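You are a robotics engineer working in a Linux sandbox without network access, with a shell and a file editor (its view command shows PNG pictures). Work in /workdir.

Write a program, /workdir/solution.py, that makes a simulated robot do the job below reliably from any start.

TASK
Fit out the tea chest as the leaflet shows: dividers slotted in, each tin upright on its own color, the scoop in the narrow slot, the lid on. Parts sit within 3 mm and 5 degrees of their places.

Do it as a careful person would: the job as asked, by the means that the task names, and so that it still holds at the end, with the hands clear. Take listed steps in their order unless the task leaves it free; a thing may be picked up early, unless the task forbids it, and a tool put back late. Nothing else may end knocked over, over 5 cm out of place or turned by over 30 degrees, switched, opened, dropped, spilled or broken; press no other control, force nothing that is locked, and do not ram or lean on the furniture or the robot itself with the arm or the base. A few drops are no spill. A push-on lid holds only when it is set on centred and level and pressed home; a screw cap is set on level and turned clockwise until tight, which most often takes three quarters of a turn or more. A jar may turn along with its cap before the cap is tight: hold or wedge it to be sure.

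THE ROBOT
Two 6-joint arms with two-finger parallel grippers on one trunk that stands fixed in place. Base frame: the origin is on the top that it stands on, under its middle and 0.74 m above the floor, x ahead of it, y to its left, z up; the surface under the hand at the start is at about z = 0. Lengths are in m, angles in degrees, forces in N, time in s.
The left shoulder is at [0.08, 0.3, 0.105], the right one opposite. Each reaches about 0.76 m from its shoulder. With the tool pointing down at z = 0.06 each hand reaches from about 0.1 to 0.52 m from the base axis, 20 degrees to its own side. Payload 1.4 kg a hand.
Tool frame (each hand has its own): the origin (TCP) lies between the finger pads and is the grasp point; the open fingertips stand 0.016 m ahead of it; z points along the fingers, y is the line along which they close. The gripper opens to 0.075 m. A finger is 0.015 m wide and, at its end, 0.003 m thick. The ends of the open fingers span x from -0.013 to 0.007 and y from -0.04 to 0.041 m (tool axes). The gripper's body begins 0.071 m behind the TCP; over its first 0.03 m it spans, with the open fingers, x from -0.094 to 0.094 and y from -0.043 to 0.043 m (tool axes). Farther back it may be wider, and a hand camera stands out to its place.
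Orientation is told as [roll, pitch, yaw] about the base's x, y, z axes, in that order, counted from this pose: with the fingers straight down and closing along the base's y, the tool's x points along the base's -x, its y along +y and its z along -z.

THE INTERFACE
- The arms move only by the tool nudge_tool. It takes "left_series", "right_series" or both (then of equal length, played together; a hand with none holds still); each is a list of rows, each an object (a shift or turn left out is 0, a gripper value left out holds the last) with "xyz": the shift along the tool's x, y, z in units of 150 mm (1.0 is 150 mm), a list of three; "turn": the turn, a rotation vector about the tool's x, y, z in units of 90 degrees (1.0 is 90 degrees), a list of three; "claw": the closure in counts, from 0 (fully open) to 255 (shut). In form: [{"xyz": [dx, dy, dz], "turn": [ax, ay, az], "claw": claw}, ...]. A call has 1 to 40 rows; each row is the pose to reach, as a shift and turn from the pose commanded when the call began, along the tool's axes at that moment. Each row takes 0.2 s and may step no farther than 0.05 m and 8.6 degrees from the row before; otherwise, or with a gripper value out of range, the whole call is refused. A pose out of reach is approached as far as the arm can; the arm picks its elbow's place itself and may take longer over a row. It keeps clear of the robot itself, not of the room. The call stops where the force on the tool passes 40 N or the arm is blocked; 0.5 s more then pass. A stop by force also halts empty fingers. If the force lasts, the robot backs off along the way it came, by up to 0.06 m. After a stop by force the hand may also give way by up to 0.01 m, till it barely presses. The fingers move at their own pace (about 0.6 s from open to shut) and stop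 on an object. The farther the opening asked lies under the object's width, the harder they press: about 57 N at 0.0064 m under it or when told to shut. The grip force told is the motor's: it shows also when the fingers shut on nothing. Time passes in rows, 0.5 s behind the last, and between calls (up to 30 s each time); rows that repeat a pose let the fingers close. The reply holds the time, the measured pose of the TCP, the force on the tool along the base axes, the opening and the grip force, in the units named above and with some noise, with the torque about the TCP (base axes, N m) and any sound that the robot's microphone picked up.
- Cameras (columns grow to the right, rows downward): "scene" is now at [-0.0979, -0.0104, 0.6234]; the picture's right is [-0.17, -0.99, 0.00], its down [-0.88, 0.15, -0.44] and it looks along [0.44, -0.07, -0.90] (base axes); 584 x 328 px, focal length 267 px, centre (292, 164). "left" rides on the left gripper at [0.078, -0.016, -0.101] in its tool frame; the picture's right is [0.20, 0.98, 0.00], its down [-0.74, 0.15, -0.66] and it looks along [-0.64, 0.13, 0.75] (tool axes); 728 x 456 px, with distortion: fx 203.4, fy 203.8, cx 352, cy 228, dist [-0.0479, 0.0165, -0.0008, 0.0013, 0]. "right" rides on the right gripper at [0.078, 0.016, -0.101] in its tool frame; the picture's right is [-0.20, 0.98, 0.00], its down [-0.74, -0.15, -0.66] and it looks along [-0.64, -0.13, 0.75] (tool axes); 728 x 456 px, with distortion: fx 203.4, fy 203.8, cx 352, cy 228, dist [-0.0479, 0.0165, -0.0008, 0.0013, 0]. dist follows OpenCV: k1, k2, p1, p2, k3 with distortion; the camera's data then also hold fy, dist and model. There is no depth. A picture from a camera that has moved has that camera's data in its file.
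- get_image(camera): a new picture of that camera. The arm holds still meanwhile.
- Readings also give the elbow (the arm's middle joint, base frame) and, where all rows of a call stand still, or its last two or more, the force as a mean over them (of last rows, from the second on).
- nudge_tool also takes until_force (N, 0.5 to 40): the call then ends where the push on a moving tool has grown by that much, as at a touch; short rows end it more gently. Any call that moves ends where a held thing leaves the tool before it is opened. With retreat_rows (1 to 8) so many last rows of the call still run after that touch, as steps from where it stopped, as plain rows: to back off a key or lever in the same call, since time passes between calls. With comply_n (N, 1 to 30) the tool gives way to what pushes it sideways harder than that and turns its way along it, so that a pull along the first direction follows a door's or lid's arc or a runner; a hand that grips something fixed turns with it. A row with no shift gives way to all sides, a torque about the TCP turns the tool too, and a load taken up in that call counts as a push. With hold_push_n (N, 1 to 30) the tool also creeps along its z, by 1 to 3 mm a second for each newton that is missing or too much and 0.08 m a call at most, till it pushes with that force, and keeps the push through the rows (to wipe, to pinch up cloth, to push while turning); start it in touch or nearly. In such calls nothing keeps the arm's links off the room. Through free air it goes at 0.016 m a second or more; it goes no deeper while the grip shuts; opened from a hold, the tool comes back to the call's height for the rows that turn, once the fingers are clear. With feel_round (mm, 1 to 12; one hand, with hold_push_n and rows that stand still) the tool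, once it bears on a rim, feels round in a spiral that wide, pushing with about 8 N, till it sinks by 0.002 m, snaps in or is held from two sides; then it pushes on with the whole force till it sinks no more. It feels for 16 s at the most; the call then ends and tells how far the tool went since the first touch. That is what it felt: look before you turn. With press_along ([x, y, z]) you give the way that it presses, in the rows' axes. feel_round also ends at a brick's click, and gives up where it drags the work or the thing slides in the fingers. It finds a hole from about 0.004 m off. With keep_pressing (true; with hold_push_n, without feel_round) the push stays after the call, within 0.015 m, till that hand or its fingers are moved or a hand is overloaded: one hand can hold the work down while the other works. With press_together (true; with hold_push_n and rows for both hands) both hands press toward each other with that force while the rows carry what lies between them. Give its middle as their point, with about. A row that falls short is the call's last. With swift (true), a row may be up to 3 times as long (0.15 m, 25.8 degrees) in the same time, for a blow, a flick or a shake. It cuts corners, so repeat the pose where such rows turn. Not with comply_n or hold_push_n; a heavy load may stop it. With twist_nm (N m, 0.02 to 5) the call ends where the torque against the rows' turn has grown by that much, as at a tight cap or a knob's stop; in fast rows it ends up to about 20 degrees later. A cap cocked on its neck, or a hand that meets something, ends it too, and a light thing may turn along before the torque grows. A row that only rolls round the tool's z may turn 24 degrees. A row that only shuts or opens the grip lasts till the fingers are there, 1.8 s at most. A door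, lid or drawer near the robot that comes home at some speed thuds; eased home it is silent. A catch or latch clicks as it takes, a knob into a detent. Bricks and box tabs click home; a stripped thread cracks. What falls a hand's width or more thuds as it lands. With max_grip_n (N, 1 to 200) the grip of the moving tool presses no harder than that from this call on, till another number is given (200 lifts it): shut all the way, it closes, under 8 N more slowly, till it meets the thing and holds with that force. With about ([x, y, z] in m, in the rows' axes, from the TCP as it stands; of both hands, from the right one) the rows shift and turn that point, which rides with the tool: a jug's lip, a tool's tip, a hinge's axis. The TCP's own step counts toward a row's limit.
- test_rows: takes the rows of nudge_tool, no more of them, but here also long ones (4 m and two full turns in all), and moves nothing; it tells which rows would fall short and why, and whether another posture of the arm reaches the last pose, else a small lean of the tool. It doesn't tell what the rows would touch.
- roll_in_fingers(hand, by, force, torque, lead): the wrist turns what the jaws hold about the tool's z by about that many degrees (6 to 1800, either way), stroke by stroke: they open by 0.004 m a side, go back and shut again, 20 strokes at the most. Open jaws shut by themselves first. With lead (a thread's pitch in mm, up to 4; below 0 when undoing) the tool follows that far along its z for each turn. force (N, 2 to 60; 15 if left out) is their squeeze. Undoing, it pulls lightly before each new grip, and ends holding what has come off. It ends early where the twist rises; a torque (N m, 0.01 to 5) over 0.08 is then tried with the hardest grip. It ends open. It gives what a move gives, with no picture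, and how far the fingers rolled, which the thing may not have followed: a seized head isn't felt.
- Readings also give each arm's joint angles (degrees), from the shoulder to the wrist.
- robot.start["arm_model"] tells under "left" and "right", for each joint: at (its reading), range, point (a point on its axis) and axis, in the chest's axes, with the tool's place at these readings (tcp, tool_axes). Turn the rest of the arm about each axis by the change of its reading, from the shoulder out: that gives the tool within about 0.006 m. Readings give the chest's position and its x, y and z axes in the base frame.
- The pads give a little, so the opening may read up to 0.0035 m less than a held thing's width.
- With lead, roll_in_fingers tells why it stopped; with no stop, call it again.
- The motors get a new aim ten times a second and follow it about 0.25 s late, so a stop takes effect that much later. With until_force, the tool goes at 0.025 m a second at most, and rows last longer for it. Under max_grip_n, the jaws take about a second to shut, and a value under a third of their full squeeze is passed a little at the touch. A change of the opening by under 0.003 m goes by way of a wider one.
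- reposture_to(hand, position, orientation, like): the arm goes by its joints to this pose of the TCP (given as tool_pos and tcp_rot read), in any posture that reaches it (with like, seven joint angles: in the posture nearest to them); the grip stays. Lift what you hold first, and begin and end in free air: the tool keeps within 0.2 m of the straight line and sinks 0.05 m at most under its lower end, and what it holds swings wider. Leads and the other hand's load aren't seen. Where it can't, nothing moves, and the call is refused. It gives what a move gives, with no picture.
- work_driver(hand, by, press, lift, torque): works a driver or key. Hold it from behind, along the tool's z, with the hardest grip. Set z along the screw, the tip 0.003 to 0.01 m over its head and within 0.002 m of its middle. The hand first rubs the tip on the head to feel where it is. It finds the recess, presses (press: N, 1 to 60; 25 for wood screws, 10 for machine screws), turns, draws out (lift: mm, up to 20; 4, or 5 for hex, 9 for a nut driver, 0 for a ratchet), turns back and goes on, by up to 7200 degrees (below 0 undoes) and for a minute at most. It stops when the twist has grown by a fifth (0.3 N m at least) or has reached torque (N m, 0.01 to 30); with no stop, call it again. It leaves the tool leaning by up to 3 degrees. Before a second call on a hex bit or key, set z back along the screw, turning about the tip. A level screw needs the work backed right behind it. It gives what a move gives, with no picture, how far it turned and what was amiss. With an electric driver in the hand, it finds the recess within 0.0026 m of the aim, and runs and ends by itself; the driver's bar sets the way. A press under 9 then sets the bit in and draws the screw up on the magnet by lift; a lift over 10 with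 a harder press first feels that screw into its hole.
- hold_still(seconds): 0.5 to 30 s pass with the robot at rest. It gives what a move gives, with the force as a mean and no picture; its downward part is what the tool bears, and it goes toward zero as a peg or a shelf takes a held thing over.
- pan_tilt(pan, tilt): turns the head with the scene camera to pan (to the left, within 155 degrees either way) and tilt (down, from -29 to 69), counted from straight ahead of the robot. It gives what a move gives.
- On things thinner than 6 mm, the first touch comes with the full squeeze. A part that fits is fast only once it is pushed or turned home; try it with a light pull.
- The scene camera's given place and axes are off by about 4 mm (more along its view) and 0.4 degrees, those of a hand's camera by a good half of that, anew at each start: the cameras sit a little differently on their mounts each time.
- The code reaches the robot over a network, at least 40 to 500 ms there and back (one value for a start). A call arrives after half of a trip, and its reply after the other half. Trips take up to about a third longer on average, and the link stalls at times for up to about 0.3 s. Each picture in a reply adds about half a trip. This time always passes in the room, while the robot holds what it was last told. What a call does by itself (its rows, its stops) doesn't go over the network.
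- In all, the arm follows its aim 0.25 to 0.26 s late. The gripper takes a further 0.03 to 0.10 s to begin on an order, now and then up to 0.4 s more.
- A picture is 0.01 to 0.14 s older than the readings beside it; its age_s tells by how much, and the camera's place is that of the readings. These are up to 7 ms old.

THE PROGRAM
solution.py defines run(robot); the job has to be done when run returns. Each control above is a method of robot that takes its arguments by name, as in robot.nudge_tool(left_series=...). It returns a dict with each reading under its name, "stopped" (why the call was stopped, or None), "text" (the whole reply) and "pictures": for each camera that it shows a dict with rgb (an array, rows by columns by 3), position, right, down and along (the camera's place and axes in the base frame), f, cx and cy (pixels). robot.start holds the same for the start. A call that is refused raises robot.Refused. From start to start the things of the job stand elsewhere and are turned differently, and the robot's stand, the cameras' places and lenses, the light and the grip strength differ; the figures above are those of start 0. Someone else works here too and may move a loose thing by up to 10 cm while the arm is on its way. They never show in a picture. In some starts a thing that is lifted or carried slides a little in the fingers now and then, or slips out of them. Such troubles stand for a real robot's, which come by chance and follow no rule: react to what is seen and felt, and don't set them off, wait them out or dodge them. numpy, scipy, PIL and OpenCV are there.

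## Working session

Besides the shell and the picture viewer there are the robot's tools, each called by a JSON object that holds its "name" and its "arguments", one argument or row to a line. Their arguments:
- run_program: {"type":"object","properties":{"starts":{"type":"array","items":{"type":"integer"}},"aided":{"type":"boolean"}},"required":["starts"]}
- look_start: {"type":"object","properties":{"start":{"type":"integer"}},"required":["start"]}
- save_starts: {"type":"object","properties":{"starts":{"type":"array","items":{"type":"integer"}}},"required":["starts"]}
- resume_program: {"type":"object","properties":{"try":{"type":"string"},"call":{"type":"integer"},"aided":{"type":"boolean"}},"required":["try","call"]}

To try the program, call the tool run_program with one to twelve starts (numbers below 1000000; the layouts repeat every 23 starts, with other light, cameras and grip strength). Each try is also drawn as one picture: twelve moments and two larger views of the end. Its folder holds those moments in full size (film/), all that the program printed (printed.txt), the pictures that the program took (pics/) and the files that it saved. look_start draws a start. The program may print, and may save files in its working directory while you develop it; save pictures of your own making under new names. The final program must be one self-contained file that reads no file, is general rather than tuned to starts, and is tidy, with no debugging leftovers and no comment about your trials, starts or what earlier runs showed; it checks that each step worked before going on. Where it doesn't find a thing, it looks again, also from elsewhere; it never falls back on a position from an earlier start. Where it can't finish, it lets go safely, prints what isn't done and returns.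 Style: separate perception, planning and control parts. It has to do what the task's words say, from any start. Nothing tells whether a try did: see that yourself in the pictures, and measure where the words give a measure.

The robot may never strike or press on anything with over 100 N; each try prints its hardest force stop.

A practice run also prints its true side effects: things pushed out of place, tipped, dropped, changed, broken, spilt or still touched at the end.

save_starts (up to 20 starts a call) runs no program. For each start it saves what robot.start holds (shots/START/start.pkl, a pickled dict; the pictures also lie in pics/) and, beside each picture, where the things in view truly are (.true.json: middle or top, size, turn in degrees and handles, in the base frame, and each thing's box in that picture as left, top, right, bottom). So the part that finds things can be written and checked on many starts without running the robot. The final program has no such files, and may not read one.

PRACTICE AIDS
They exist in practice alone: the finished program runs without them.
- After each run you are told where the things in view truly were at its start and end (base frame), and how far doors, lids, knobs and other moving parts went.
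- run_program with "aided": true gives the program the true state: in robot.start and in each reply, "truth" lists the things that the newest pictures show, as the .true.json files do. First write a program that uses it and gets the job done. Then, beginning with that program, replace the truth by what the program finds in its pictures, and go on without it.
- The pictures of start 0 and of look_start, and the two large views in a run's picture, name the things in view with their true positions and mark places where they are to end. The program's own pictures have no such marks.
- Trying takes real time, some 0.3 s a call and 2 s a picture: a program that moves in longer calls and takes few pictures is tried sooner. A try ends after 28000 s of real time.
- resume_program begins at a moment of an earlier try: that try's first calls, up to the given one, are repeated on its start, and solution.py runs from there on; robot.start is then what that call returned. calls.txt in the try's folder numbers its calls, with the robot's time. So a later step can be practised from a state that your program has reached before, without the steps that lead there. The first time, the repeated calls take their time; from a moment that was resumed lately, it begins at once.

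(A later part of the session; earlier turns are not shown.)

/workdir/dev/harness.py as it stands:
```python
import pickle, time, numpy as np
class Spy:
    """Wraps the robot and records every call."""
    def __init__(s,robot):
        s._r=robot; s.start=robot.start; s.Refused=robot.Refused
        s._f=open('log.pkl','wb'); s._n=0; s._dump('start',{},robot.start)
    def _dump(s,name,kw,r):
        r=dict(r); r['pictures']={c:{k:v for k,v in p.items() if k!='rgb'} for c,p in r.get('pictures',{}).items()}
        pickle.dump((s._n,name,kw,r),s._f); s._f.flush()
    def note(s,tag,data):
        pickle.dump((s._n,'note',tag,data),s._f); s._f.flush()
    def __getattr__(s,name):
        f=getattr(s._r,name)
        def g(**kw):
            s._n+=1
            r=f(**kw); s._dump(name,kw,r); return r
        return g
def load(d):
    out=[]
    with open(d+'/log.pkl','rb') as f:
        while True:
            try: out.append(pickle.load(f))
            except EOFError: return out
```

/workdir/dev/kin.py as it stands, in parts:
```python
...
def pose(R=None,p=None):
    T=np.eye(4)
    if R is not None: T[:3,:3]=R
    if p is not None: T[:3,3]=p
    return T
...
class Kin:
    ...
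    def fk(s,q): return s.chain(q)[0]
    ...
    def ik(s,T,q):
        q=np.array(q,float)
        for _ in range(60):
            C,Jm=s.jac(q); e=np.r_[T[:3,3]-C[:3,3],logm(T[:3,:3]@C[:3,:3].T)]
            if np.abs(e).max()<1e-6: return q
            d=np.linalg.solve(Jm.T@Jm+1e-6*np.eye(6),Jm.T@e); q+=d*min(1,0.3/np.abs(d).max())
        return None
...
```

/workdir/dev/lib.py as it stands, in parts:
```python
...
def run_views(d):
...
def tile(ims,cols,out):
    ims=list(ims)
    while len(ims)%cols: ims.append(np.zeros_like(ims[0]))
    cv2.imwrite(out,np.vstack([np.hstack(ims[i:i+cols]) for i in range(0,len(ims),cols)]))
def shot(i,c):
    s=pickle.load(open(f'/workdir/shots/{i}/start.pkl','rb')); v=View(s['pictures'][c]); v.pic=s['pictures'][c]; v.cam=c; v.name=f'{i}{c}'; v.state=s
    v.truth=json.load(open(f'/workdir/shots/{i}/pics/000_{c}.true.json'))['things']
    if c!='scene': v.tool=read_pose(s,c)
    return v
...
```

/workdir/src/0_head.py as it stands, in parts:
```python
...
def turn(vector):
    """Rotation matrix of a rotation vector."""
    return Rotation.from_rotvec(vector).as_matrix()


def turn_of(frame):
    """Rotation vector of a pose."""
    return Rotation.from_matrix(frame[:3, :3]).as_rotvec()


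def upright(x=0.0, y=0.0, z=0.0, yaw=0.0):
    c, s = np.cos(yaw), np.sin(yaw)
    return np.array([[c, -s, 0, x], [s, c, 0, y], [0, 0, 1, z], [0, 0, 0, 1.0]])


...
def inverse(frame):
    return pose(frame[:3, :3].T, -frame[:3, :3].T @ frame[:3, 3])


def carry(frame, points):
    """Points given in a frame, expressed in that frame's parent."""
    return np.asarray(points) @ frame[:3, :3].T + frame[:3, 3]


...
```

```bash
cd /workdir && cat dev/kin.py dev/probe.py dev/t2.py dev/cal_chest.py dev/mont.py solution.py; cat shots/8/pics/000_scene.true.json | head -c 5000; ls runs/*/pics | head -150
```

```text
import numpy as np
from scipy.spatial.transform import Rotation as Rot
R0=np.diag([-1.,1,-1])
def pose(R=None,p=None):
    T=np.eye(4)
    if R is not None: T[:3,:3]=R
    if p is not None: T[:3,3]=p
    return T
def inv(T): return pose(T[:3,:3].T,-T[:3,:3].T@T[:3,3])
def rpy(a): return Rot.from_euler('xyz',a,degrees=True).as_matrix()@R0
def expm(w):
    t=np.sqrt(w@w)
    K=np.array([[0,-w[2],w[1]],[w[2],0,-w[0]],[-w[1],w[0],0]])
    if t<1e-9: return np.eye(3)+K
    return np.eye(3)+np.sin(t)/t*K+(1-np.cos(t))/t/t*K@K
def logm(R): return Rot.from_matrix(R).as_rotvec()
def ortho(M):
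    u,_,v=np.linalg.svd(M); return u@v
J=[0,1,3,4,5,6]
class Kin:
    def __init__(s,start,h):
        m=start['arm_model'][h]; c=np.array([0,0,0.105])
        s.at=np.radians(m['at'])[J]; s.lim=np.radians(m['range'])[J]
        s.pt=np.array(m['point'])[J]+c; s.ax=np.array(m['axis'])[J]; s.ax/=np.linalg.norm(s.ax,axis=1)[:,None]
        s.T0=pose(ortho(np.array(m['tool_axes']).T),np.array(m['tcp'])+c)
    def chain(s,q):
        T=np.eye(4); P=[];A=[]
        for i in range(6):
            P.append(T[:3,:3]@s.pt[i]+T[:3,3]); A.append(T[:3,:3]@s.ax[i])
            R=expm(s.ax[i]*(q[i]-s.at[i])); T=T@pose(R,s.pt[i]-R@s.pt[i])
        return T@s.T0,np.array(P),np.array(A)
    def fk(s,q): return s.chain(q)[0]
    def jac(s,q):
        T,P,A=s.chain(q); return T,np.vstack([np.cross(A,T[:3,3]-P).T,A.T])
    def ik(s,T,q):
        q=np.array(q,float)
        for _ in range(60):
            C,Jm=s.jac(q); e=np.r_[T[:3,3]-C[:3,3],logm(T[:3,:3]@C[:3,:3].T)]
            if np.abs(e).max()<1e-6: return q
            d=np.linalg.solve(Jm.T@Jm+1e-6*np.eye(6),Jm.T@e); q+=d*min(1,0.3/np.abs(d).max())
        return None
    def margin(s,q): return np.degrees(np.minimum(q-s.lim[:,0],s.lim[:,1]-q).min())
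def meas(r,h): return pose(rpy(r[h+'_tcp_rot']),r[h+'_tool_pos'])
from kin import *
np.set_printoptions(precision=4,suppress=True,linewidth=200)
class P:
    def __init__(s,robot):
        s.robot=robot; s.r=robot.start
        s.k={h:Kin(robot.start,h) for h in ('left','right')}
        s.cmd={h:meas(robot.start,h) for h in s.k}
    def q(s,h): return s.k[h].ik(meas(s.r,h),np.radians(s.r[h+'_joint angles'])[J])
    def rep(s,h,r,tag=''):
        s.r=r
        M=meas(r,h); C=s.cmd[h]; qm=s.q(h); qc=s.k[h].ik(C,qm)
        print(tag,h[0],'t',r['time_s'],'err mm',np.round((M[:3,3]-C[:3,3])*1e3,1),'dq',np.round(np.degrees(qm-qc),2),'q',np.round(np.degrees(qm),2),'F',r[h+'_contact_force'],r[h+'_width'],r['stopped'] or '', 'SHORT' if 'reach' in r['text'] else '')
        if r['stopped']: s.cmd[h]=M
        s.robot.note('cmd',(h,C))
        return r
    def rows(s,h,Ts,claw=None,tag='',**kw):
        C=s.cmd[h]; rows=[]
        q=s.q(h)
        for T in Ts:
            q=s.k[h].ik(T,q)
            if q is None or s.k[h].margin(q)<0.5: print('INFEASIBLE',T[:3,3],None if q is None else np.degrees(q)); return None
            D=inv(C)@T; row={'xyz':list(D[:3,3]/0.15),'turn':list(np.degrees(logm(D[:3,:3]))/90)}
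            if claw is not None: row['claw']=claw
            rows.append(row)
        r=s.robot.nudge_tool(**{h+'_series':rows},**kw); s.cmd[h]=Ts[-1]
        return s.rep(h,r,tag)
    def goT(s,h,T,step=0.03,**kw):
        C=s.cmd[h]; d=T[:3,3]-C[:3,3]; w=logm(T[:3,:3]@C[:3,:3].T)
        n=int(max(np.linalg.norm(d)/step,np.degrees(np.linalg.norm(w))/7))+1
        return s.rows(h,[pose(expm(w*k/n)@C[:3,:3],C[:3,3]+d*k/n) for k in range(1,n+1)],**kw)
    def go(s,h,p,a,**kw): return s.goT(h,pose(rpy(a),p),**kw)
    def jump(s,h,p,a):
        T=pose(rpy(a),p); r=s.robot.reposture_to(hand=h,position=list(p),orientation=list(a)); s.cmd[h]=T; return s.rep(h,r,'jump')
    def pic(s,c): return s.robot.get_image(camera=c)
from lib import *
import time
V=run_views('runs/006_start8')+run_views('runs/007_start8'); N={v.name:v for v in V}
tr={}
for t in shot(8,'scene').truth: tr.setdefault(t['name'],true_pose(t))
sp=[.008,.008,.004,2*DEG,2*DEG,3*DEG]
ims=[]
grp=rest_shape()+divider_shape(.086,(-.0285,.0285)).moved(upright(0,.036,.008))+divider_shape(.0575,(),(0,)).moved(upright(0,0,.008))+divider_shape(.0575,(),(0,)).moved(upright(0,-.036,.008))
for n,shape,T,cr,sc in [('065_right',grp,tr['divider rest'],(240,180),2.5),('069_right',grp,tr['divider rest'],(240,180),2.5),('079_right',lid_shape(),tr['tea chest lid'],(300,225),2),('081_right',lid_shape(),tr['tea chest lid'],(400,300),1.5),
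   ('007_left',scoop_shape(),tr['tea scoop'],(267,200),2.25),('029_left',scoop_shape(),tr['tea scoop'],(240,180),2.5),('039_left',tin_shape('green'),tr['green tea tin'],(150,112.5),4),('043_left',tin_shape('black'),tr['black tea tin'],(150,112.5),4),('041_left',tin_shape('black'),tr['black tea tin'],(150,112.5),4)]:
    v=N[n]; t=time.time(); f=multi(v,shape,T,sp,20,radii=(10,6,4,2.5,1.5,1.5)); D=inverse(T)@f.pose
    print(n,round(f.support,2),f.points,D[:3,3]*1e3,turn_of(D)/DEG,round((time.time()-t)/20,3)); ims.append(cv2.resize(overlay(v,[(shape,f.pose)],sc,cr),(600,450)))
tile(ims,3,'view/a.png')
import sys; sys.path.insert(0,'dev')
from vis import *
from scipy.optimize import least_squares
np.set_printoptions(precision=2,suppress=True,linewidth=200)
par=dict(pitch=57,ypitch=57,ymid=22,po=22.5,poy=22.5,pi=20,piy=20,floor=8,ix=83,yb=76.5,yf=-32.5,ys=-40.5,yn=-80.5,sx=87,lx=90,ly=83.5,ledge=36,gw=3.25,gx=28.5,top=46,ox=95,oy=88.5)
def model(p):
    g={k:v/1e3 for k,v in p.items()}; S=[]; top=g['top']
    def rect(cx,cy,a,b,z,sg,tag):
        for s in (-1,1):
            S.append(seg([cx-a,cy+s*b,z],[cx+a,cy+s*b,z],[0,-s*sg,0],tag)); S.append(seg([cx+s*a,cy-b,z],[cx+s*a,cy+b,z],[-s*sg,0,0],tag))
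    for i in (-1,0,1):
        for j in (-.5,.5):
            rect(i*g['pitch'],g['ymid']+j*g['ypitch'],g['po'],g['poy'],g['floor'],1,'po'); rect(i*g['pitch'],g['ymid']+j*g['ypitch'],g['pi'],g['piy'],g['floor'],-1,'pi')
    rect(0,0,g['lx'],g['ly'],top,1,'lip')
    rect(0,0,g['ox'],g['oy'],g['ledge'],-1,'ledge')
    rect(0,0,g['ox'],g['oy'],0,-1,'foot')
    rect(0,(g['ys']+g['yn'])/2,g['sx'],(g['ys']-g['yn'])/2,top,-1,'slot')
    ix,gw,gx,ym=g['ix'],g['gw'],g['gx'],g['ymid']
    for s in (-1,1):
        S.append(seg([s*ix,g['yf'],top],[s*ix,ym-gw,top],[s,0,0],'in')); S.append(seg([s*ix,ym+gw,top],[s*ix,g['yb'],top],[s,0,0],'in'))
        for e in (-1,1):
            S.append(seg([s*ix,ym+e*gw,top],[s*(ix+.004),ym+e*gw,top],[0,e,0],'gt')); S.append(seg([s*ix,ym+e*gw,top],[s*ix,ym+e*gw,.012],[0,e,0],'gv'))
    for y,s in ((g['yb'],1),(g['yf'],-1)):
        for a,b in ((-ix,-gx-gw),(-gx+gw,gx-gw),(gx+gw,ix)): S.append(seg([a,y,top],[b,y,top],[0,s,0],'in'))
        for x in (-gx,gx):
            for e in (-1,1):
                S.append(seg([x+e*gw,y,top],[x+e*gw,y+s*.004,top],[e,0,0],'gt')); S.append(seg([x+e*gw,y,top],[x+e*gw,y,.012],[e,0,0],'gv'))
    lx,ly=g['lx'],g['ly']
    boxes=[[[-lx,g['yb'],0],[lx,ly,top]],[[-lx,g['ys'],0],[lx,g['yf'],top]],[[-lx,-ly,0],[lx,g['yn'],top]],[[ix,g['yf'],0],[lx,ly,top]],[[-lx,g['yf'],0],[-ix,ly,top]],[[g['sx'],-ly,0],[lx,ly,top]],[[-lx,-ly,0],[-g['sx'],ly,top]],[[-g['ox'],-g['oy'],0],[g['ox'],g['oy'],g['floor']]]]
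    for s in (-1,1):
        boxes+=[np.sort([[s*lx,-g['oy'],0],[s*g['ox'],g['oy'],g['ledge']]],0),np.sort([[-g['ox'],s*ly,0],[g['ox'],s*g['oy'],g['ledge']]],0)]
    return S,np.array(boxes)
if __name__=='__main__':
    V=views('runs/006_start8'); 
    st=np.stack([v.g for v in V]); m=((np.percentile(st,80,axis=0)<85)&(st.std(0)<22)).astype(np.uint8)
    n,lab=cv2.connectedComponents(m); m=(lab==lab[400,370]).astype(np.uint8); mask=cv2.dilate(m,np.ones((9,9),np.uint8)); np.save('dev/mask_r.npy',mask)
    W=pose(expm(np.radians([0,0,83.])),[0.261,-0.021,0])
    V=[v for v in V if int(v.name[:3])<=60]
    Ts=[inv(v.T)@W for v in V]
    rng=np.random.default_rng(0)
    S,boxes=model(par); P,D,B,tags,cs=sample(S)
    for i,v in enumerate(V):
        best=None
        for k in range(25):
            T0=step(Ts[i],rng.normal(size=6)*[.004,.004,.004,.03,.03,.03]*(k>0))
            try: o=fit(v,T0,P,D,B,boxes,mask)
            except Exception: continue
            sc=(np.abs(o[5])<0.8).sum()
            if best is None or sc>best[0]: best=(sc,o)
        Ts[i]=best[1][0]
    free=[k for k in par if k not in('ox','floor')]
    for rnd in range(5):
        S,boxes=model(par); P,D,B,tags,cs=sample(S)
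        O=[fit(v,T,P,D,B,boxes,mask,(3,2.5,2) if rnd<3 else (2,1.5)) for v,T in zip(V,Ts)]; Ts=[o[0] for o in O]
        def res(x):
            p=dict(par); p.update(zip(free,x[:len(free)])); Pp=sample(model(p)[0],cs)[0]
            return np.concatenate([((v.project(app(step(o[0],x[len(free)+6*i:][:6]*1e-3),Pp[o[1]]))-o[2])*o[3]).sum(1) for i,(v,o) in enumerate(zip(V,O))])
        x=least_squares(res,np.r_[[par[k] for k in free],np.zeros(6*len(V))],loss='cauchy',f_scale=0.4,max_nfev=8).x
        par.update(zip(free,x)); Ts=[step(T,x[len(free)+6*i:][:6]*1e-3) for i,T in enumerate(Ts)]
        print({k:round(float(v),2) for k,v in par.items()})
    for v,o in zip(V,O):
        Tc=W@inv(o[0]); M=meas(v.state,'right'); Tt=Tc@inv(v.T)@M
        print(v.name,o[6],(np.abs(o[5])<0.6).sum(),'med',np.median(np.abs(o[5])).round(2),'tcp err',(Tt[:3,3]-M[:3,3])*1e3,'rot',np.degrees(logm(Tt[:3,:3]@M[:3,:3].T)),'tool',np.degrees(logm(M[:3,:3].T@Tt[:3,:3])),np.array(v.state['right_joint angles'])[J])
    for tg in set(tags):
        r=np.concatenate([o[5][tags[o[1]]==tg] for o in O]); print(tg,len(r),np.percentile(r,[10,25,50,75,90]))
    cv2.imwrite('view/a.png',np.vstack([draw(V[i],O[i][0],P,O[i][1],O[i][5],3)[500:,400:1900] for i in (2,10)]))
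    pickle.dump((par,Ts),open('dev/chest.pkl','wb'))
import cv2,numpy as np,sys,glob
def mont(files,out,cols=3,scale=0.75,flip=True):
    ims=[]
    for f in files:
        im=cv2.imread(f)
        if flip and 'scene' not in f: im=im[::-1,::-1].copy()
        im=cv2.resize(im,(int(728*scale),int(456*scale)),interpolation=cv2.INTER_AREA)
        cv2.putText(im,f.split('/')[-1][:-4],(4,16),0,0.5,(0,255,255),1); ims.append(im)
    while len(ims)%cols: ims.append(np.zeros_like(ims[0]))
    cv2.imwrite(out,np.vstack([np.hstack(ims[i:i+cols]) for i in range(0,len(ims),cols)]))
if __name__=='__main__':
    d=sys.argv[1]; a,b=int(sys.argv[2]),int(sys.argv[3])
    fs=[f for f in sorted(glob.glob(d+'/pics/*.png')) if a<=int(f.split('/')[-1].split('_')[0])<=b]
    mont(fs,sys.argv[4],int(sys.argv[5]) if len(sys.argv)>5 else 3,float(sys.argv[6]) if len(sys.argv)>6 else 0.75)
import sys; sys.path.insert(0,'/workdir/dev')
from probe import *; from harness import Spy
def run(robot):
    robot=Spy(robot); a=P(robot)
    a.jump('right',[0.33,-0.25,0.13],[0,0,0]); a.jump('left',[0.33,0.25,0.14],[0,0,0])
    for p,an in [([0.21,0.311,0.10],[0,0,0]),([0.21,0.311,0.05],[0,0,33]),([0.20,0.311,0.06],[0,-25,33]),([0.21,0.311,0.06],[0,0,-20]),([0.21,0.311,0.05],[0,0,-57]),([0.21,0.33,0.04],[0,-30,-57]),([0.21,0.311,0.09],[0,0,-110]),([0.21,0.311,0.09],[0,0,0]),([0.21,0.311,0.07],[0,0,90]),([0.21,0.311,0.12],[0,0,0]),
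                 ([0.207,0.186,0.12],[0,0,0]),([0.207,0.186,0.09],[0,0,-30]),([0.207,0.186,0.09],[0,-25,-30]),([0.207,0.186,0.12],[0,0,0]),([0.39,0.223,0.11],[0,0,0]),([0.39,0.223,0.09],[0,-30,-10]),([0.359,0.387,0.11],[0,0,10]),([0.35,0.38,0.09],[0,-30,10]),([0.46,0.35,0.10],[0,-20,10]),([0.42,0.10,0.10],[0,-10,-30]),([0.3,0.2,0.13],[0,0,0])]:
        if a.go('left',p,an): a.pic('left')
    a.go('left',[0.12,0.14,0.10],[0,0,-30])
    a.go('right',[0.12,-0.12,0.10],[0,0,20])
    for c in (0,64,128,191,255):
        a.rows('left',[a.cmd['left']]*4,claw=c); a.pic('left'); a.rows('right',[a.cmd['right']]*4,claw=c); a.pic('right')
    a.go('left',[0.25,0.2,0.14],[0,0,-30],claw=0)
    a.go('left',[0.30,0.06,0.22],[0,-40,-80]); 
    a.go('right',[0.30,-0.15,0.13],[0,0,0])
    for yaw in (0,-45,-70,45,90,140):
        if a.go('right',[0.30,-0.1,0.13],[0,0,yaw]): a.pic('left'); a.pic('scene')
{"time_s": 0.0, "things": [{"name": "tea chest", "centre": [0.261, -0.021, 0.023], "size": [0.19, 0.177, 0.046], "yaw": 83.0, "tilt": 0, "foot_top_z": [0.0, 0.046], "box": [262, 147, 339, 217]}, {"name": "long divider", "centre": [0.247, -0.229, 0.027], "size": [0.172, 0.005, 0.038], "yaw": -94.0, "tilt": 0, "foot_top_z": [0.008, 0.046], "box": [347, 177, 416, 189]}, {"name": "short divider", "centre": [0.211, -0.227, 0.027], "size": [0.115, 0.005, 0.038], "yaw": -94.0, "tilt": 0, "foot_top_z": [0.008, 0.046], "box": [358, 189, 407, 200]}, {"name": "short divider", "centre": [0.175, -0.224, 0.027], "size": [0.115, 0.005, 0.038], "yaw": -94.0, "tilt": 0, "foot_top_z": [0.008, 0.046], "box": [359, 202, 410, 213]}, {"name": "red tea tin", "centre": [0.424, 0.084, 0.03], "size": [0.047, 0.047, 0.06], "yaw": -6.0, "tilt": 0, "foot_top_z": [0.0, 0.06], "box": [259, 119, 275, 143]}, {"name": "green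 tea tin", "centre": [0.392, 0.223, 0.03], "size": [0.047, 0.047, 0.06], "yaw": 75.0, "tilt": 0, "foot_top_z": [0.0, 0.06], "box": [210, 127, 230, 152]}, {"name": "blue tea tin", "centre": [0.445, -0.11, 0.03], "size": [0.047, 0.047, 0.06], "yaw": -131.0, "tilt": 0, "foot_top_z": [0.0, 0.06], "box": [322, 114, 339, 138]}, {"name": "yellow tea tin", "centre": [0.207, 0.186, 0.03], "size": [0.047, 0.047, 0.06], "yaw": 43.0, "tilt": 0, "foot_top_z": [0.0, 0.06], "box": [211, 182, 234, 209]}, {"name": "purple tea tin", "centre": [0.477, 0.357, 0.03], "size": [0.047, 0.047, 0.06], "yaw": 39.0, "tilt": 0, "foot_top_z": [0.0, 0.06], "box": [172, 107, 192, 130]}, {"name": "black tea tin", "centre": [0.359, 0.387, 0.03], "size": [0.047, 0.047, 0.06], "yaw": -110.0, "tilt": 0, "foot_top_z": [0.0, 0.06], "box": [149, 136, 174, 161]}, {"name": "tea scoop", "centre": [0.208, 0.311, 0.009], "size": [0.15, 0.03, 0.018], "yaw": 33.0, "tilt": 0, "foot_top_z": [0.0, 0.018], "box": [164, 176, 191, 223]}, {"name": "tea chest lid", "centre": [0.435, -0.335, 0.032], "size": [0.19, 0.177, 0.064], "yaw": 65.0, "tilt": 0, "foot_top_z": [0.0, 0.064], "box": [363, 99, 442, 167]}, {"name": "divider rest", "centre": [0.211, -0.227, 0.01], "size": [0.11, 0.1, 0.02], "yaw": -94.0, "tilt": 0, "foot_top_z": [0.0, 0.02], "box": [358, 182, 404, 218]}, {"name": "large tier", "centre": [0.42, 0.52, 0.017], "size": [0.144, 0.144, 0.033], "yaw": -90.0, "tilt": 0, "foot_top_z": [0.0, 0.033], "box": [135, 122, 153, 153]}, {"name": "small tier", "centre": [0.255, 0.51, 0.017], "size": [0.09, 0.09, 0.033], "yaw": -90.0, "tilt": 0, "foot_top_z": [0.0, 0.033], "box": [94, 177, 111, 200]}, {"name": "candelabra arm", "centre": [0.349, -0.616, 0.051], "size": [0.127, 0.036, 0.077], "yaw": 0.0, "tilt": 4, "foot_top_z":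 [0.008, 0.093], "box": [505, 150, 534, 164]}]}runs/003_start8/pics:
000_left.json
000_left.png
000_right.json
000_right.png
000_scene.json
000_scene.png

runs/004_start8/pics:
000_left.json
000_left.png
000_right.json
000_right.png
000_scene.json
000_scene.png
003_right.json
003_right.png
005_right.json
005_right.png
008_right.json
008_right.png
010_right.json
010_right.png
013_right.json
013_right.png
016_right.json
016_right.png
019_right.json
019_right.png
021_right.json
021_right.png
025_right.json
025_right.png
027_right.json
027_right.png
030_right.json
030_right.png
035_left.json
035_left.png
037_left.json
037_left.png
040_left.json
040_left.png
043_left.json
043_left.png
044_scene.json
044_scene.png

runs/005_start8/pics:
000_left.json
000_left.png
000_right.json
000_right.png
000_scene.json
000_scene.png

runs/006_start8/pics:
000_left.json
000_left.png
000_right.json
000_right.png
000_scene.json
000_scene.png
019_right.json
019_right.png
022_right.json
022_right.png
024_right.json
024_right.png
026_right.json
026_right.png
028_right.json
028_right.png
031_right.json
031_right.png
033_right.json
033_right.png
036_right.json
036_right.png
038_right.json
038_right.png
040_right.json
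040_right.png
043_right.json
043_right.png
045_right.json
045_right.png
048_right.json
048_right.png
050_right.json
050_right.png
053_right.json
053_right.png
055_right.json
055_right.png
058_right.json
058_right.png
060_right.json
060_right.png
062_right.json
062_right.png
065_right.json
065_right.png
067_right.json
067_right.png
069_right.json
069_right.png
072_right.json
072_right.png
074_right.json
074_right.png
077_right.json
077_right.png
079_right.json
079_right.png
081_right.json
081_right.png
084_right.json
084_right.png
086_right.json
086_right.png
089_right.json
089_right.png
091_right.json
091_right.png
094_right.json
094_right.png
096_right.json
096_right.png
098_right.json
098_right.png
101_right.json
101_right.png

runs/007_start8/pics:
000_left.json
000_left.png
000_right.json
000_right.png
000_scene.json
000_scene.png
004_left.json
004_left.png
007_left.json
007_left.png
009_left.json
009_left.png
011_left.json
011_left.png
013_left.json
```

View /workdir/start0/pics/000_scene.png

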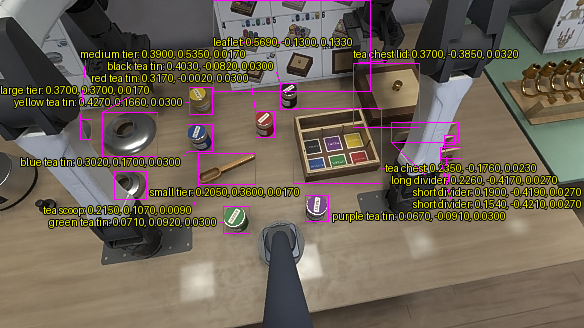

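```bash
cd /workdir && python dev/mont.py runs/007_start8 4 45 view/a.png 4 0.6; python dev/mont.py runs/006_start8 60 101 view/b.png 4 0.6; ls runs/007_start8/pics/*.png | wc -l; tail -5 runs/007_start8/calls.txt
```

```text
46
83 86.4 s get_image
84 86.7 s get_image
85 89.0 s nudge_tool
86 89.2 s get_image
87 89.5 s get_image
```

View /workdir/view/a.png

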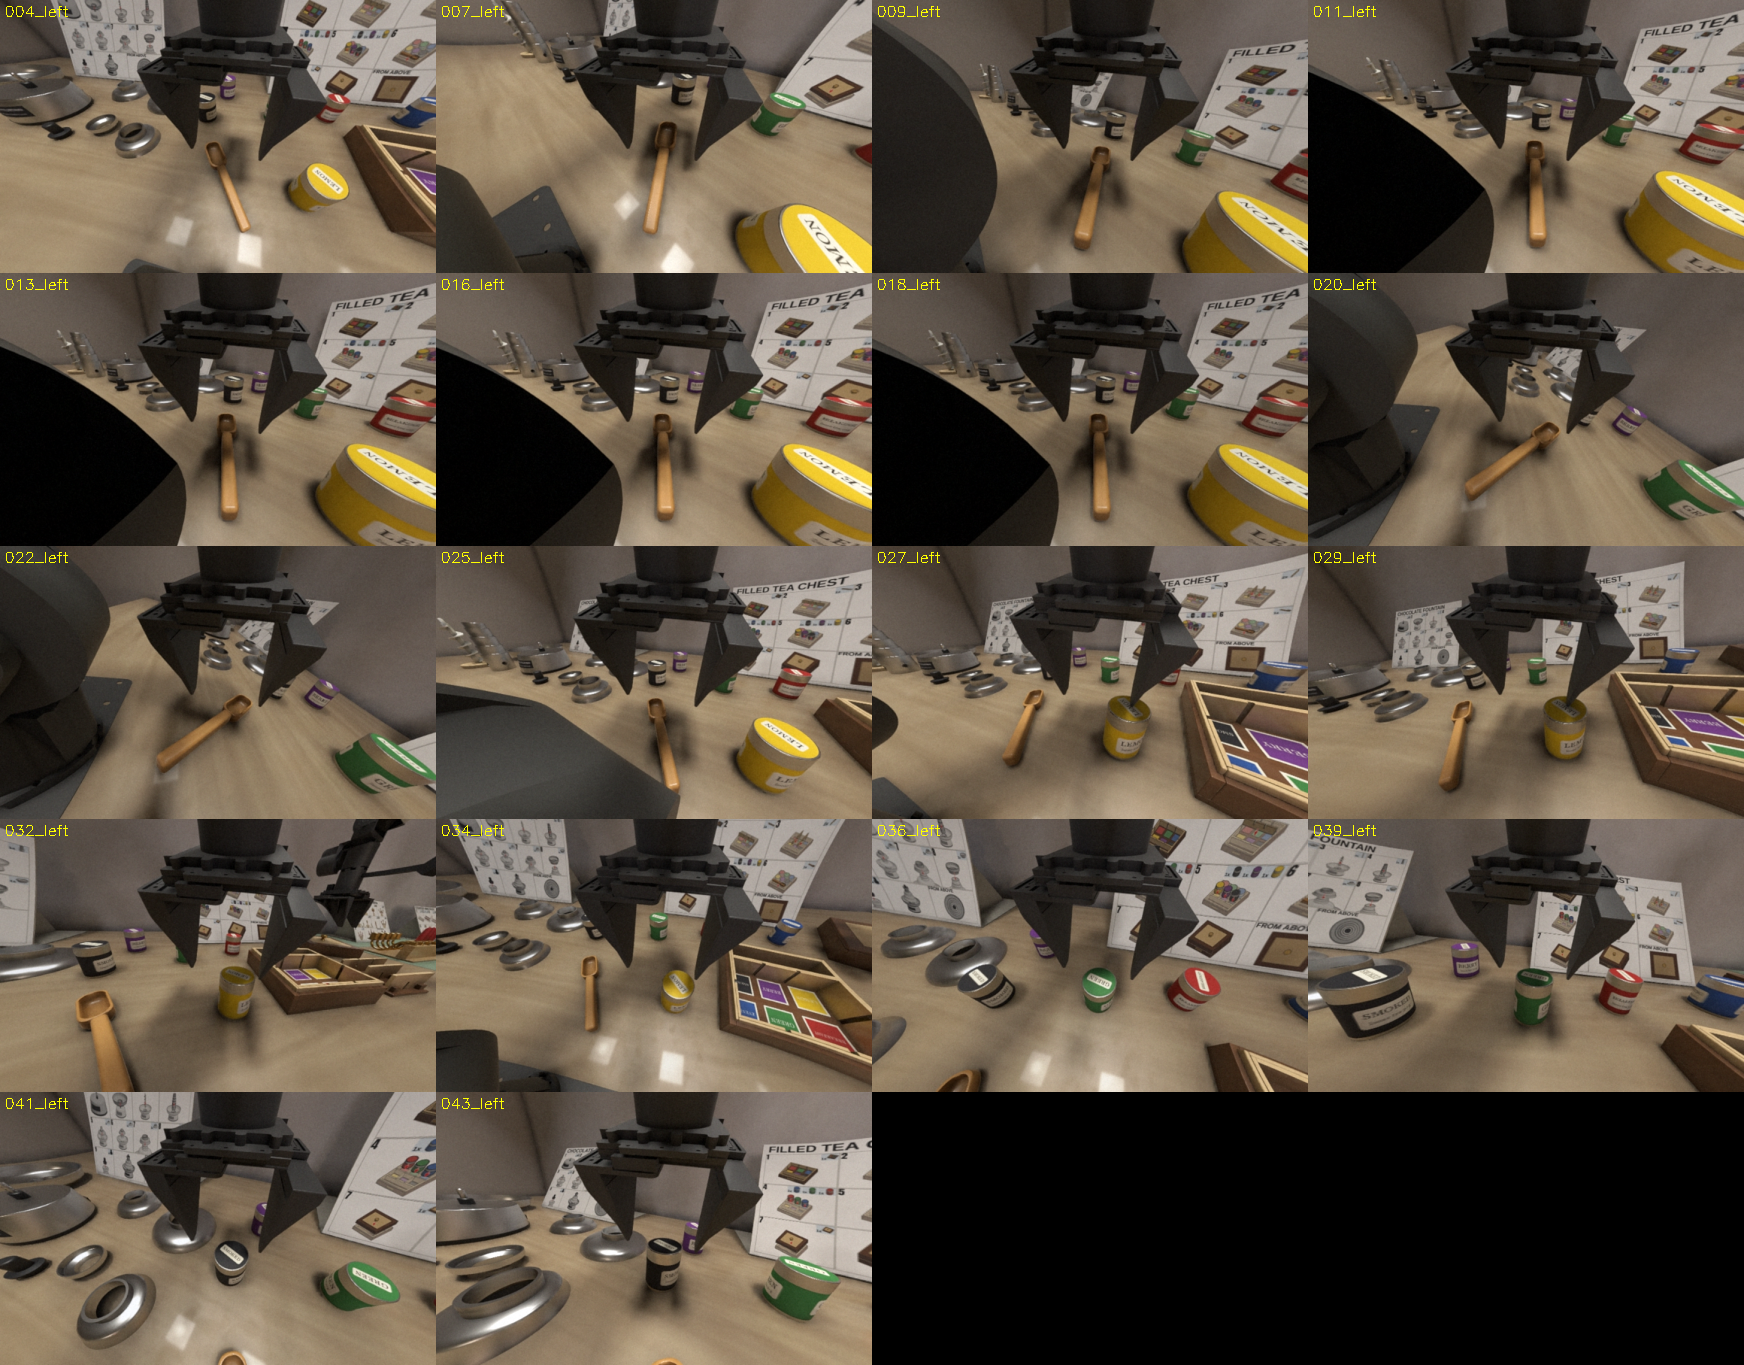

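View /workdir/view/b.png

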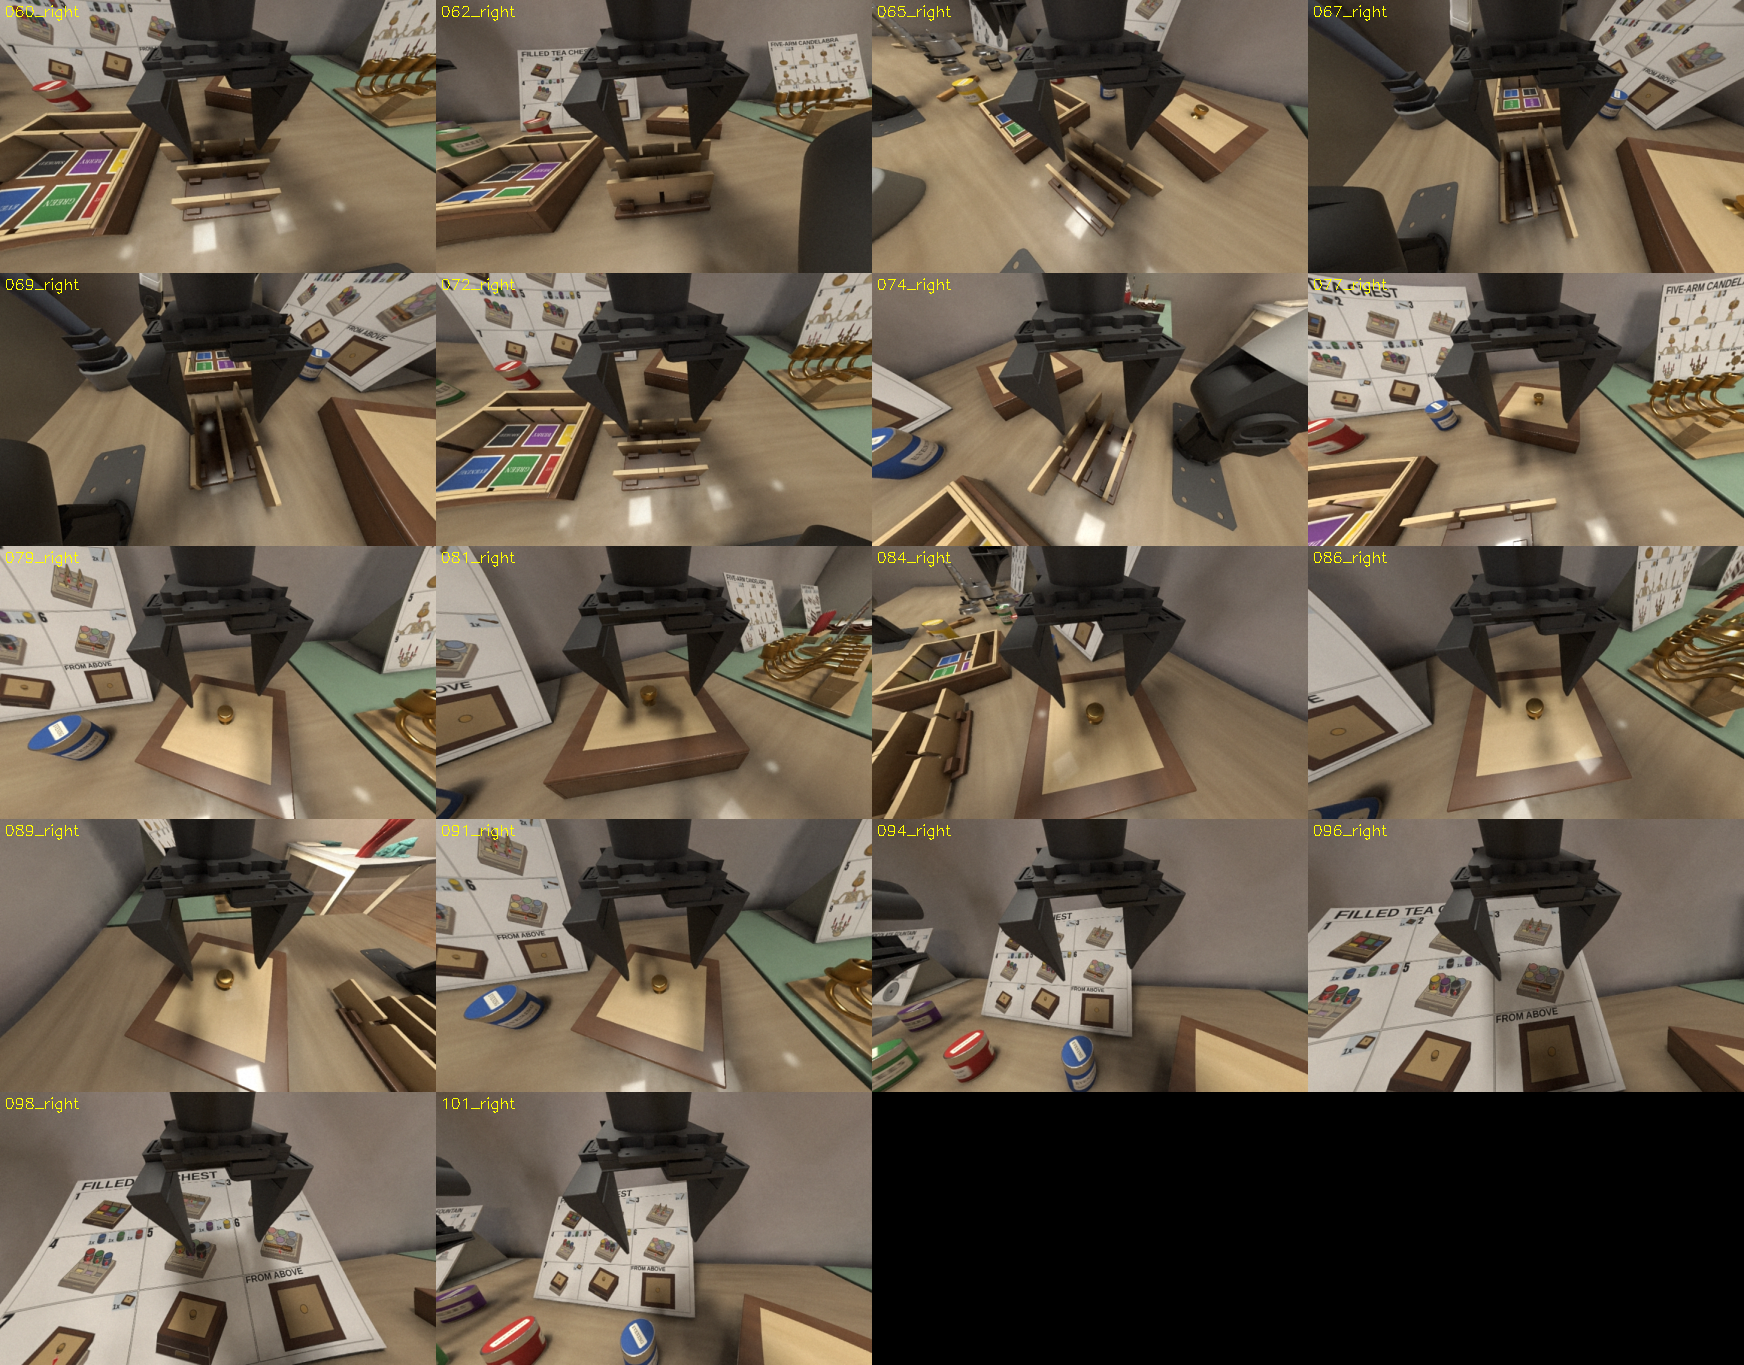

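```bash
cd /workdir && cat > dev/t3.py <<'EOF'
from lib import *
from kin import Kin,J
from scipy.optimize import least_squares
par,Ts=pickle.load(open('dev/chest.pkl','rb'))
V=[v for v in run_views('runs/006_start8') if int(v.name[:3])<=60]
k=Kin(shot(8,'scene').state,'right')
W=upright(0.261,-0.021,0,83*DEG)
Q=[k.ik(v.tool,np.radians(v.state['right_joint angles'])[J]) for v in V]
def res(x,full=False):
    out=[]
    for v,T,q in zip(V,Ts,Q):
        mount=inverse(v.tool)@v.pose
        C=k.fk(q+x[:6]*DEG)@pose(turn(x[12:15]*DEG),x[6:9]*1e-3)@mount@T
        D=inverse(W@upright(x[9]*1e-3,x[10]*1e-3,0,x[11]*DEG))@C
        out.append(np.r_[D[:3,3]*1e3,turn_of(D)/DEG*3])
    if full: return np.array(out)/[1,1,1,3,3,3]
    return np.r_[np.ravel(out),x[:6]/3,x[6:9]/2,x[9:12]*2,x[12:15]/0.25]
print(res(np.zeros(15),True))
x=least_squares(res,np.zeros(15)).x; print(x); print(np.c_[res(x,True),np.degrees(Q)])
EOF
PYTHONPATH=dev python dev/t3.py; grep -n "test_rows" runs/*/calls.txt | head; python - <<'EOF'
import sys; sys.path.insert(0,'/workdir/dev')
from harness import load
L=load('/workdir/runs/007_start8')
seen=0
for n,name,kw,r in L:
    if name!='note' and 'reach' in r.get('text','') and seen<2: print(n,name,r['text'][:1500],'\n'); seen+=1
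print(L[1][3].keys())
EOF
```

```text
9 nudge_tool time_s: 9.2
left_tool_pos: [0.2, 0.3116, 0.0589]
left_tcp_rot: [2.3, -19.3, 21.8]
left_contact_force: [-2.1, -1.6, -3.6]
left_torque: [-0.03, 0.07, 0.15]
left_width: 0.075
left_grip_force: 0.1
left_joint angles: [-0.1, -38.3, 0.0, 144.6, 56.5, 99.2, 20.7]
left_elbow: [-0.084, 0.3, 0.3119]
left hand out of reach, approached as far as the arm can: row 3 (row 3: the arm would meet the robot's body; short by 0.001 m and 6.0 degrees)
right_tool_pos: [0.3288, -0.2495, 0.1295]
right_tcp_rot: [0.3, 0.4, 0.3]
right_contact_force: [3.0, 0.9, 0.5]
right_torque: [0.07, 0.02, 0.01]
right_width: 0.075
right_grip_force: 0.0
right_joint angles: [9.1, 10.1, 0.0, 92.6, 77.6, 89.7, 8.7]
right_elbow: [0.126, -0.29, 0.365]
left joints allow a turn about the tool's z of: [0.0, -40.0]
chest position: [-0.0, 0.0001, 0.1052]
chest axes: [[1.0, 0.0, 0.0], [0.0, 1.0, 0.0], [0.0, 0.0, 1.0]]
head pan, tilt: [0.1, 56.5] 

11 nudge_tool time_s: 10.4
left_tool_pos: [0.2004, 0.3112, 0.0588]
left_tcp_rot: [2.2, -19.3, 21.5]
left_contact_force: [-0.8, -1.8, -1.8]
left_torque: [0.06, 0.1, 0.16]
left_width: 0.075
left_grip_force: 0.1
left_joint angles: [-0.1, -38.3, 0.0, 144.6, 56.4, 99.0, 20.4]
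left_elbow: [-0.083, 0.2998, 0.3121]
left hand out of reach, approached as far as the arm can: row 1 (row 1: the arm would meet the robot's body; short by 0.002 m and 6.0 degrees)
right_tool_pos: [0.3288, -0.2495, 0.1295]
right_tcp_rot: [0.3, 0.4, 0.3]
right_contact_force: [4.6, 0.3, 1.7]
right_torque: [0.03, 0.06, 0.05]
right_width: 0.075
right_grip_force: 0.0
right_joint angles: [9.1, 10.1, 0.0, 92.6, 77.6, 89.7, 8.7]
right_elbow: [0.125, -0.2901, 0.365]
left joints allow a turn about the tool's z of: [0.0, -40.0]
chest position: [-0.0, 0.0001, 0.1052]
chest axes: [[1.0, 0.0, 0.0], [0.0, 1.0, 0.0], [0.0, 0.0, 1.0]]
head pan, tilt: [0.1, 56.5] 

dict_keys(['stopped', 'text', 'time_s', 'left_tool_pos', 'left_tcp_rot', 'left_contact_force', 'left_torque', 'left_width', 'left_grip_force', 'left_joint angles', 'left_elbow', 'right_tool_pos', 'right_tcp_rot', 'right_contact_force', 'right_torque', 'right_width', 'right_grip_force', 'right_joint angles', 'right_elbow', 'chest position', 'chest axes', 'head pan, tilt', 'truth', 'pictures'])Traceback (most recent call last):
  File "/workdir/dev/t3.py", line 1, in <module>
    from lib import *
  File "/workdir/dev/lib.py", line 6, in <module>
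    for _f in sorted(glob.glob('/workdir/src/*.py')): exec(compile(open(_f).read(),_f,'exec'),globals())
                                                      ~~~~^^^^^^^^^^^^^^^^^^^^^^^^^^^^^^^^^^^^^^^^^^^^^^
  File "/workdir/src/0_head.py", line 9, in <module>
    import cv2
ModuleNotFoundError: No module named 'cv2'
```

```bash
cd /workdir && echo $PYTHONPATH; python dev/t3.py
```

```text
[[  6.516   4.462  -0.358   0.007  -0.963  -2.489]
 [  6.144   2.188  -0.037  -0.156  -1.43   -2.412]
 [  5.655   3.408  -0.968  -0.028  -1.019  -1.956]
 [  2.922   6.658  -0.546   0.34   -0.381  -2.052]
 [  6.476   1.292   1.035   0.105  -2.18   -2.52 ]
 [  5.033   1.418   1.996   0.038  -3.028  -2.526]
 [  3.743   6.401  -0.64    0.421  -0.8    -1.778]
 [  5.628   3.536  -0.339  -0.054  -1.154  -1.772]
 [  5.673   5.553  -1.174   0.249  -1.093  -2.302]
 [  9.465   1.491   1.9     0.731  -1.619  -1.713]
 [  3.249   4.059  -0.288   0.023  -0.749  -1.938]
 [  5.378   1.894  -0.024  -0.173  -1.127  -1.958]
 [  3.584   4.17   -0.975   0.23   -0.884  -2.971]
 [  5.743   2.461  -0.47   -0.132  -1.069  -2.693]
 [  7.631   3.741  -0.089  -0.013  -1.116  -2.578]
 [  5.36    5.273  -0.905   0.183  -0.813  -1.596]
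 [  2.265  -6.656  -0.944  -0.272  -0.298  -1.862]
 [  2.408 -10.736  -0.378  -0.622  -0.352  -2.312]]
[-0.713  0.512  1.171 -0.772  0.299 -2.936 -0.705  1.314 -8.226 -0.545  0.298  0.025  0.061 -0.085 -0.036]
[[  -0.067   -0.014   -0.145    0.202    0.002   -0.256   47.729   24.245   74.14    81.184   89.866   46.23 ]
 [   2.075   -1.401    0.143    0.022   -0.488   -0.169   53.764   17.026   93.058   71.093   89.759   53.057]
 [  -0.606   -0.159   -0.732    0.178   -0.063    0.281   48.921   22.22    89.185   68.721   89.845   49.722]
 [  -1.112    1.984   -0.362    0.566    0.148    0.185   50.043   22.899   89.322   73.281   83.249   49.335]
 [   1.073   -0.737    1.062   -0.092   -0.224   -0.501   65.926    5.371  103.776   62.844  107.177   63.667]
 [   1.122    0.057    2.358   -0.421   -0.684   -0.675   79.773    2.243  112.439   60.314  117.407   76.777]
 [  -2.082    1.534   -0.202    0.515    0.146    0.449   52.626   26.538   77.553   74.919   90.161    9.326]
 [   0.833    1.       0.009    0.14    -0.336    0.467   55.02    19.701   89.526   71.74    89.811  -33.976]
 [   0.782    1.392   -0.645    0.371   -0.248   -0.067   57.026   25.284   84.751   70.328   89.747  -28.972]
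 [   1.927    0.165    1.239    0.151   -0.86     0.307   45.487    0.518  113.724   52.371   78.584  -36.906]
 [  -1.087   -0.256    0.216    0.087    0.049    0.291   60.435   19.313   87.444   72.558   88.547  -68.553]
 [   0.102   -1.184    0.355    0.072   -0.322    0.278   58.082   17.363   92.631   70.984   89.062 -100.432]
 [  -0.934   -0.666   -0.443    0.296   -0.054   -0.74    57.78    24.686   79.814   75.19    89.196  -33.719]
 [  -0.269   -1.523   -0.266    0.097   -0.175   -0.451   48.323   23.303   82.598   75.131   89.187   46.815]
 [   1.056    0.033    0.022    0.284   -0.158   -0.337   48.54    18.846   90.823   71.344   89.264   97.129]
 [  -1.037    0.844   -0.712    0.373    0.13     0.637   48.042   22.958   77.919   78.921   89.305   49.647]
 [  -2.35     1.683   -1.692    0.333    0.387    0.377   19.432  -10.716  115.71    75.341   89.764   20.734]
 [  -1.609   -1.559   -0.878    0.012    0.27    -0.065   19.216  -10.115  124.997   66.627   89.775   19.71 ]]
```

```bash
cd /workdir && cat > dev/t4.py <<'EOF'
from lib import *
ims=[]
for i,c in [(0,'left'),(3,'right'),(5,'left'),(12,'right')]:
    v=shot(i,c); im=(255*(v.pic['rgb'][:,:,::-1]/255.)**0.6).astype(np.uint8)
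    print(i,c,carry(inverse(v.tool),v.pose[:3,3])*1e3,v.focal,v.centre,v.state[c+'_width'])
    ims.append(cv2.resize(im[170:440,180:540][::-1,::-1],None,fx=2.4,fy=2.4,interpolation=cv2.INTER_CUBIC))
tile(ims,2,'view/a.png')
EOF
python dev/t4.py
```

```text
0 left [  78.105  -16.567 -100.845] [203.4 203.8] [352. 228.] 0.075
3 right [  79.092   15.347 -100.698] [203.4 203.8] [352. 228.] 0.075
5 left [  77.561  -16.263 -101.006] [203.4 203.8] [352. 228.] 0.075
12 right [  77.364   14.264 -101.058] [203.4 203.8] [352. 228.] 0.075
```

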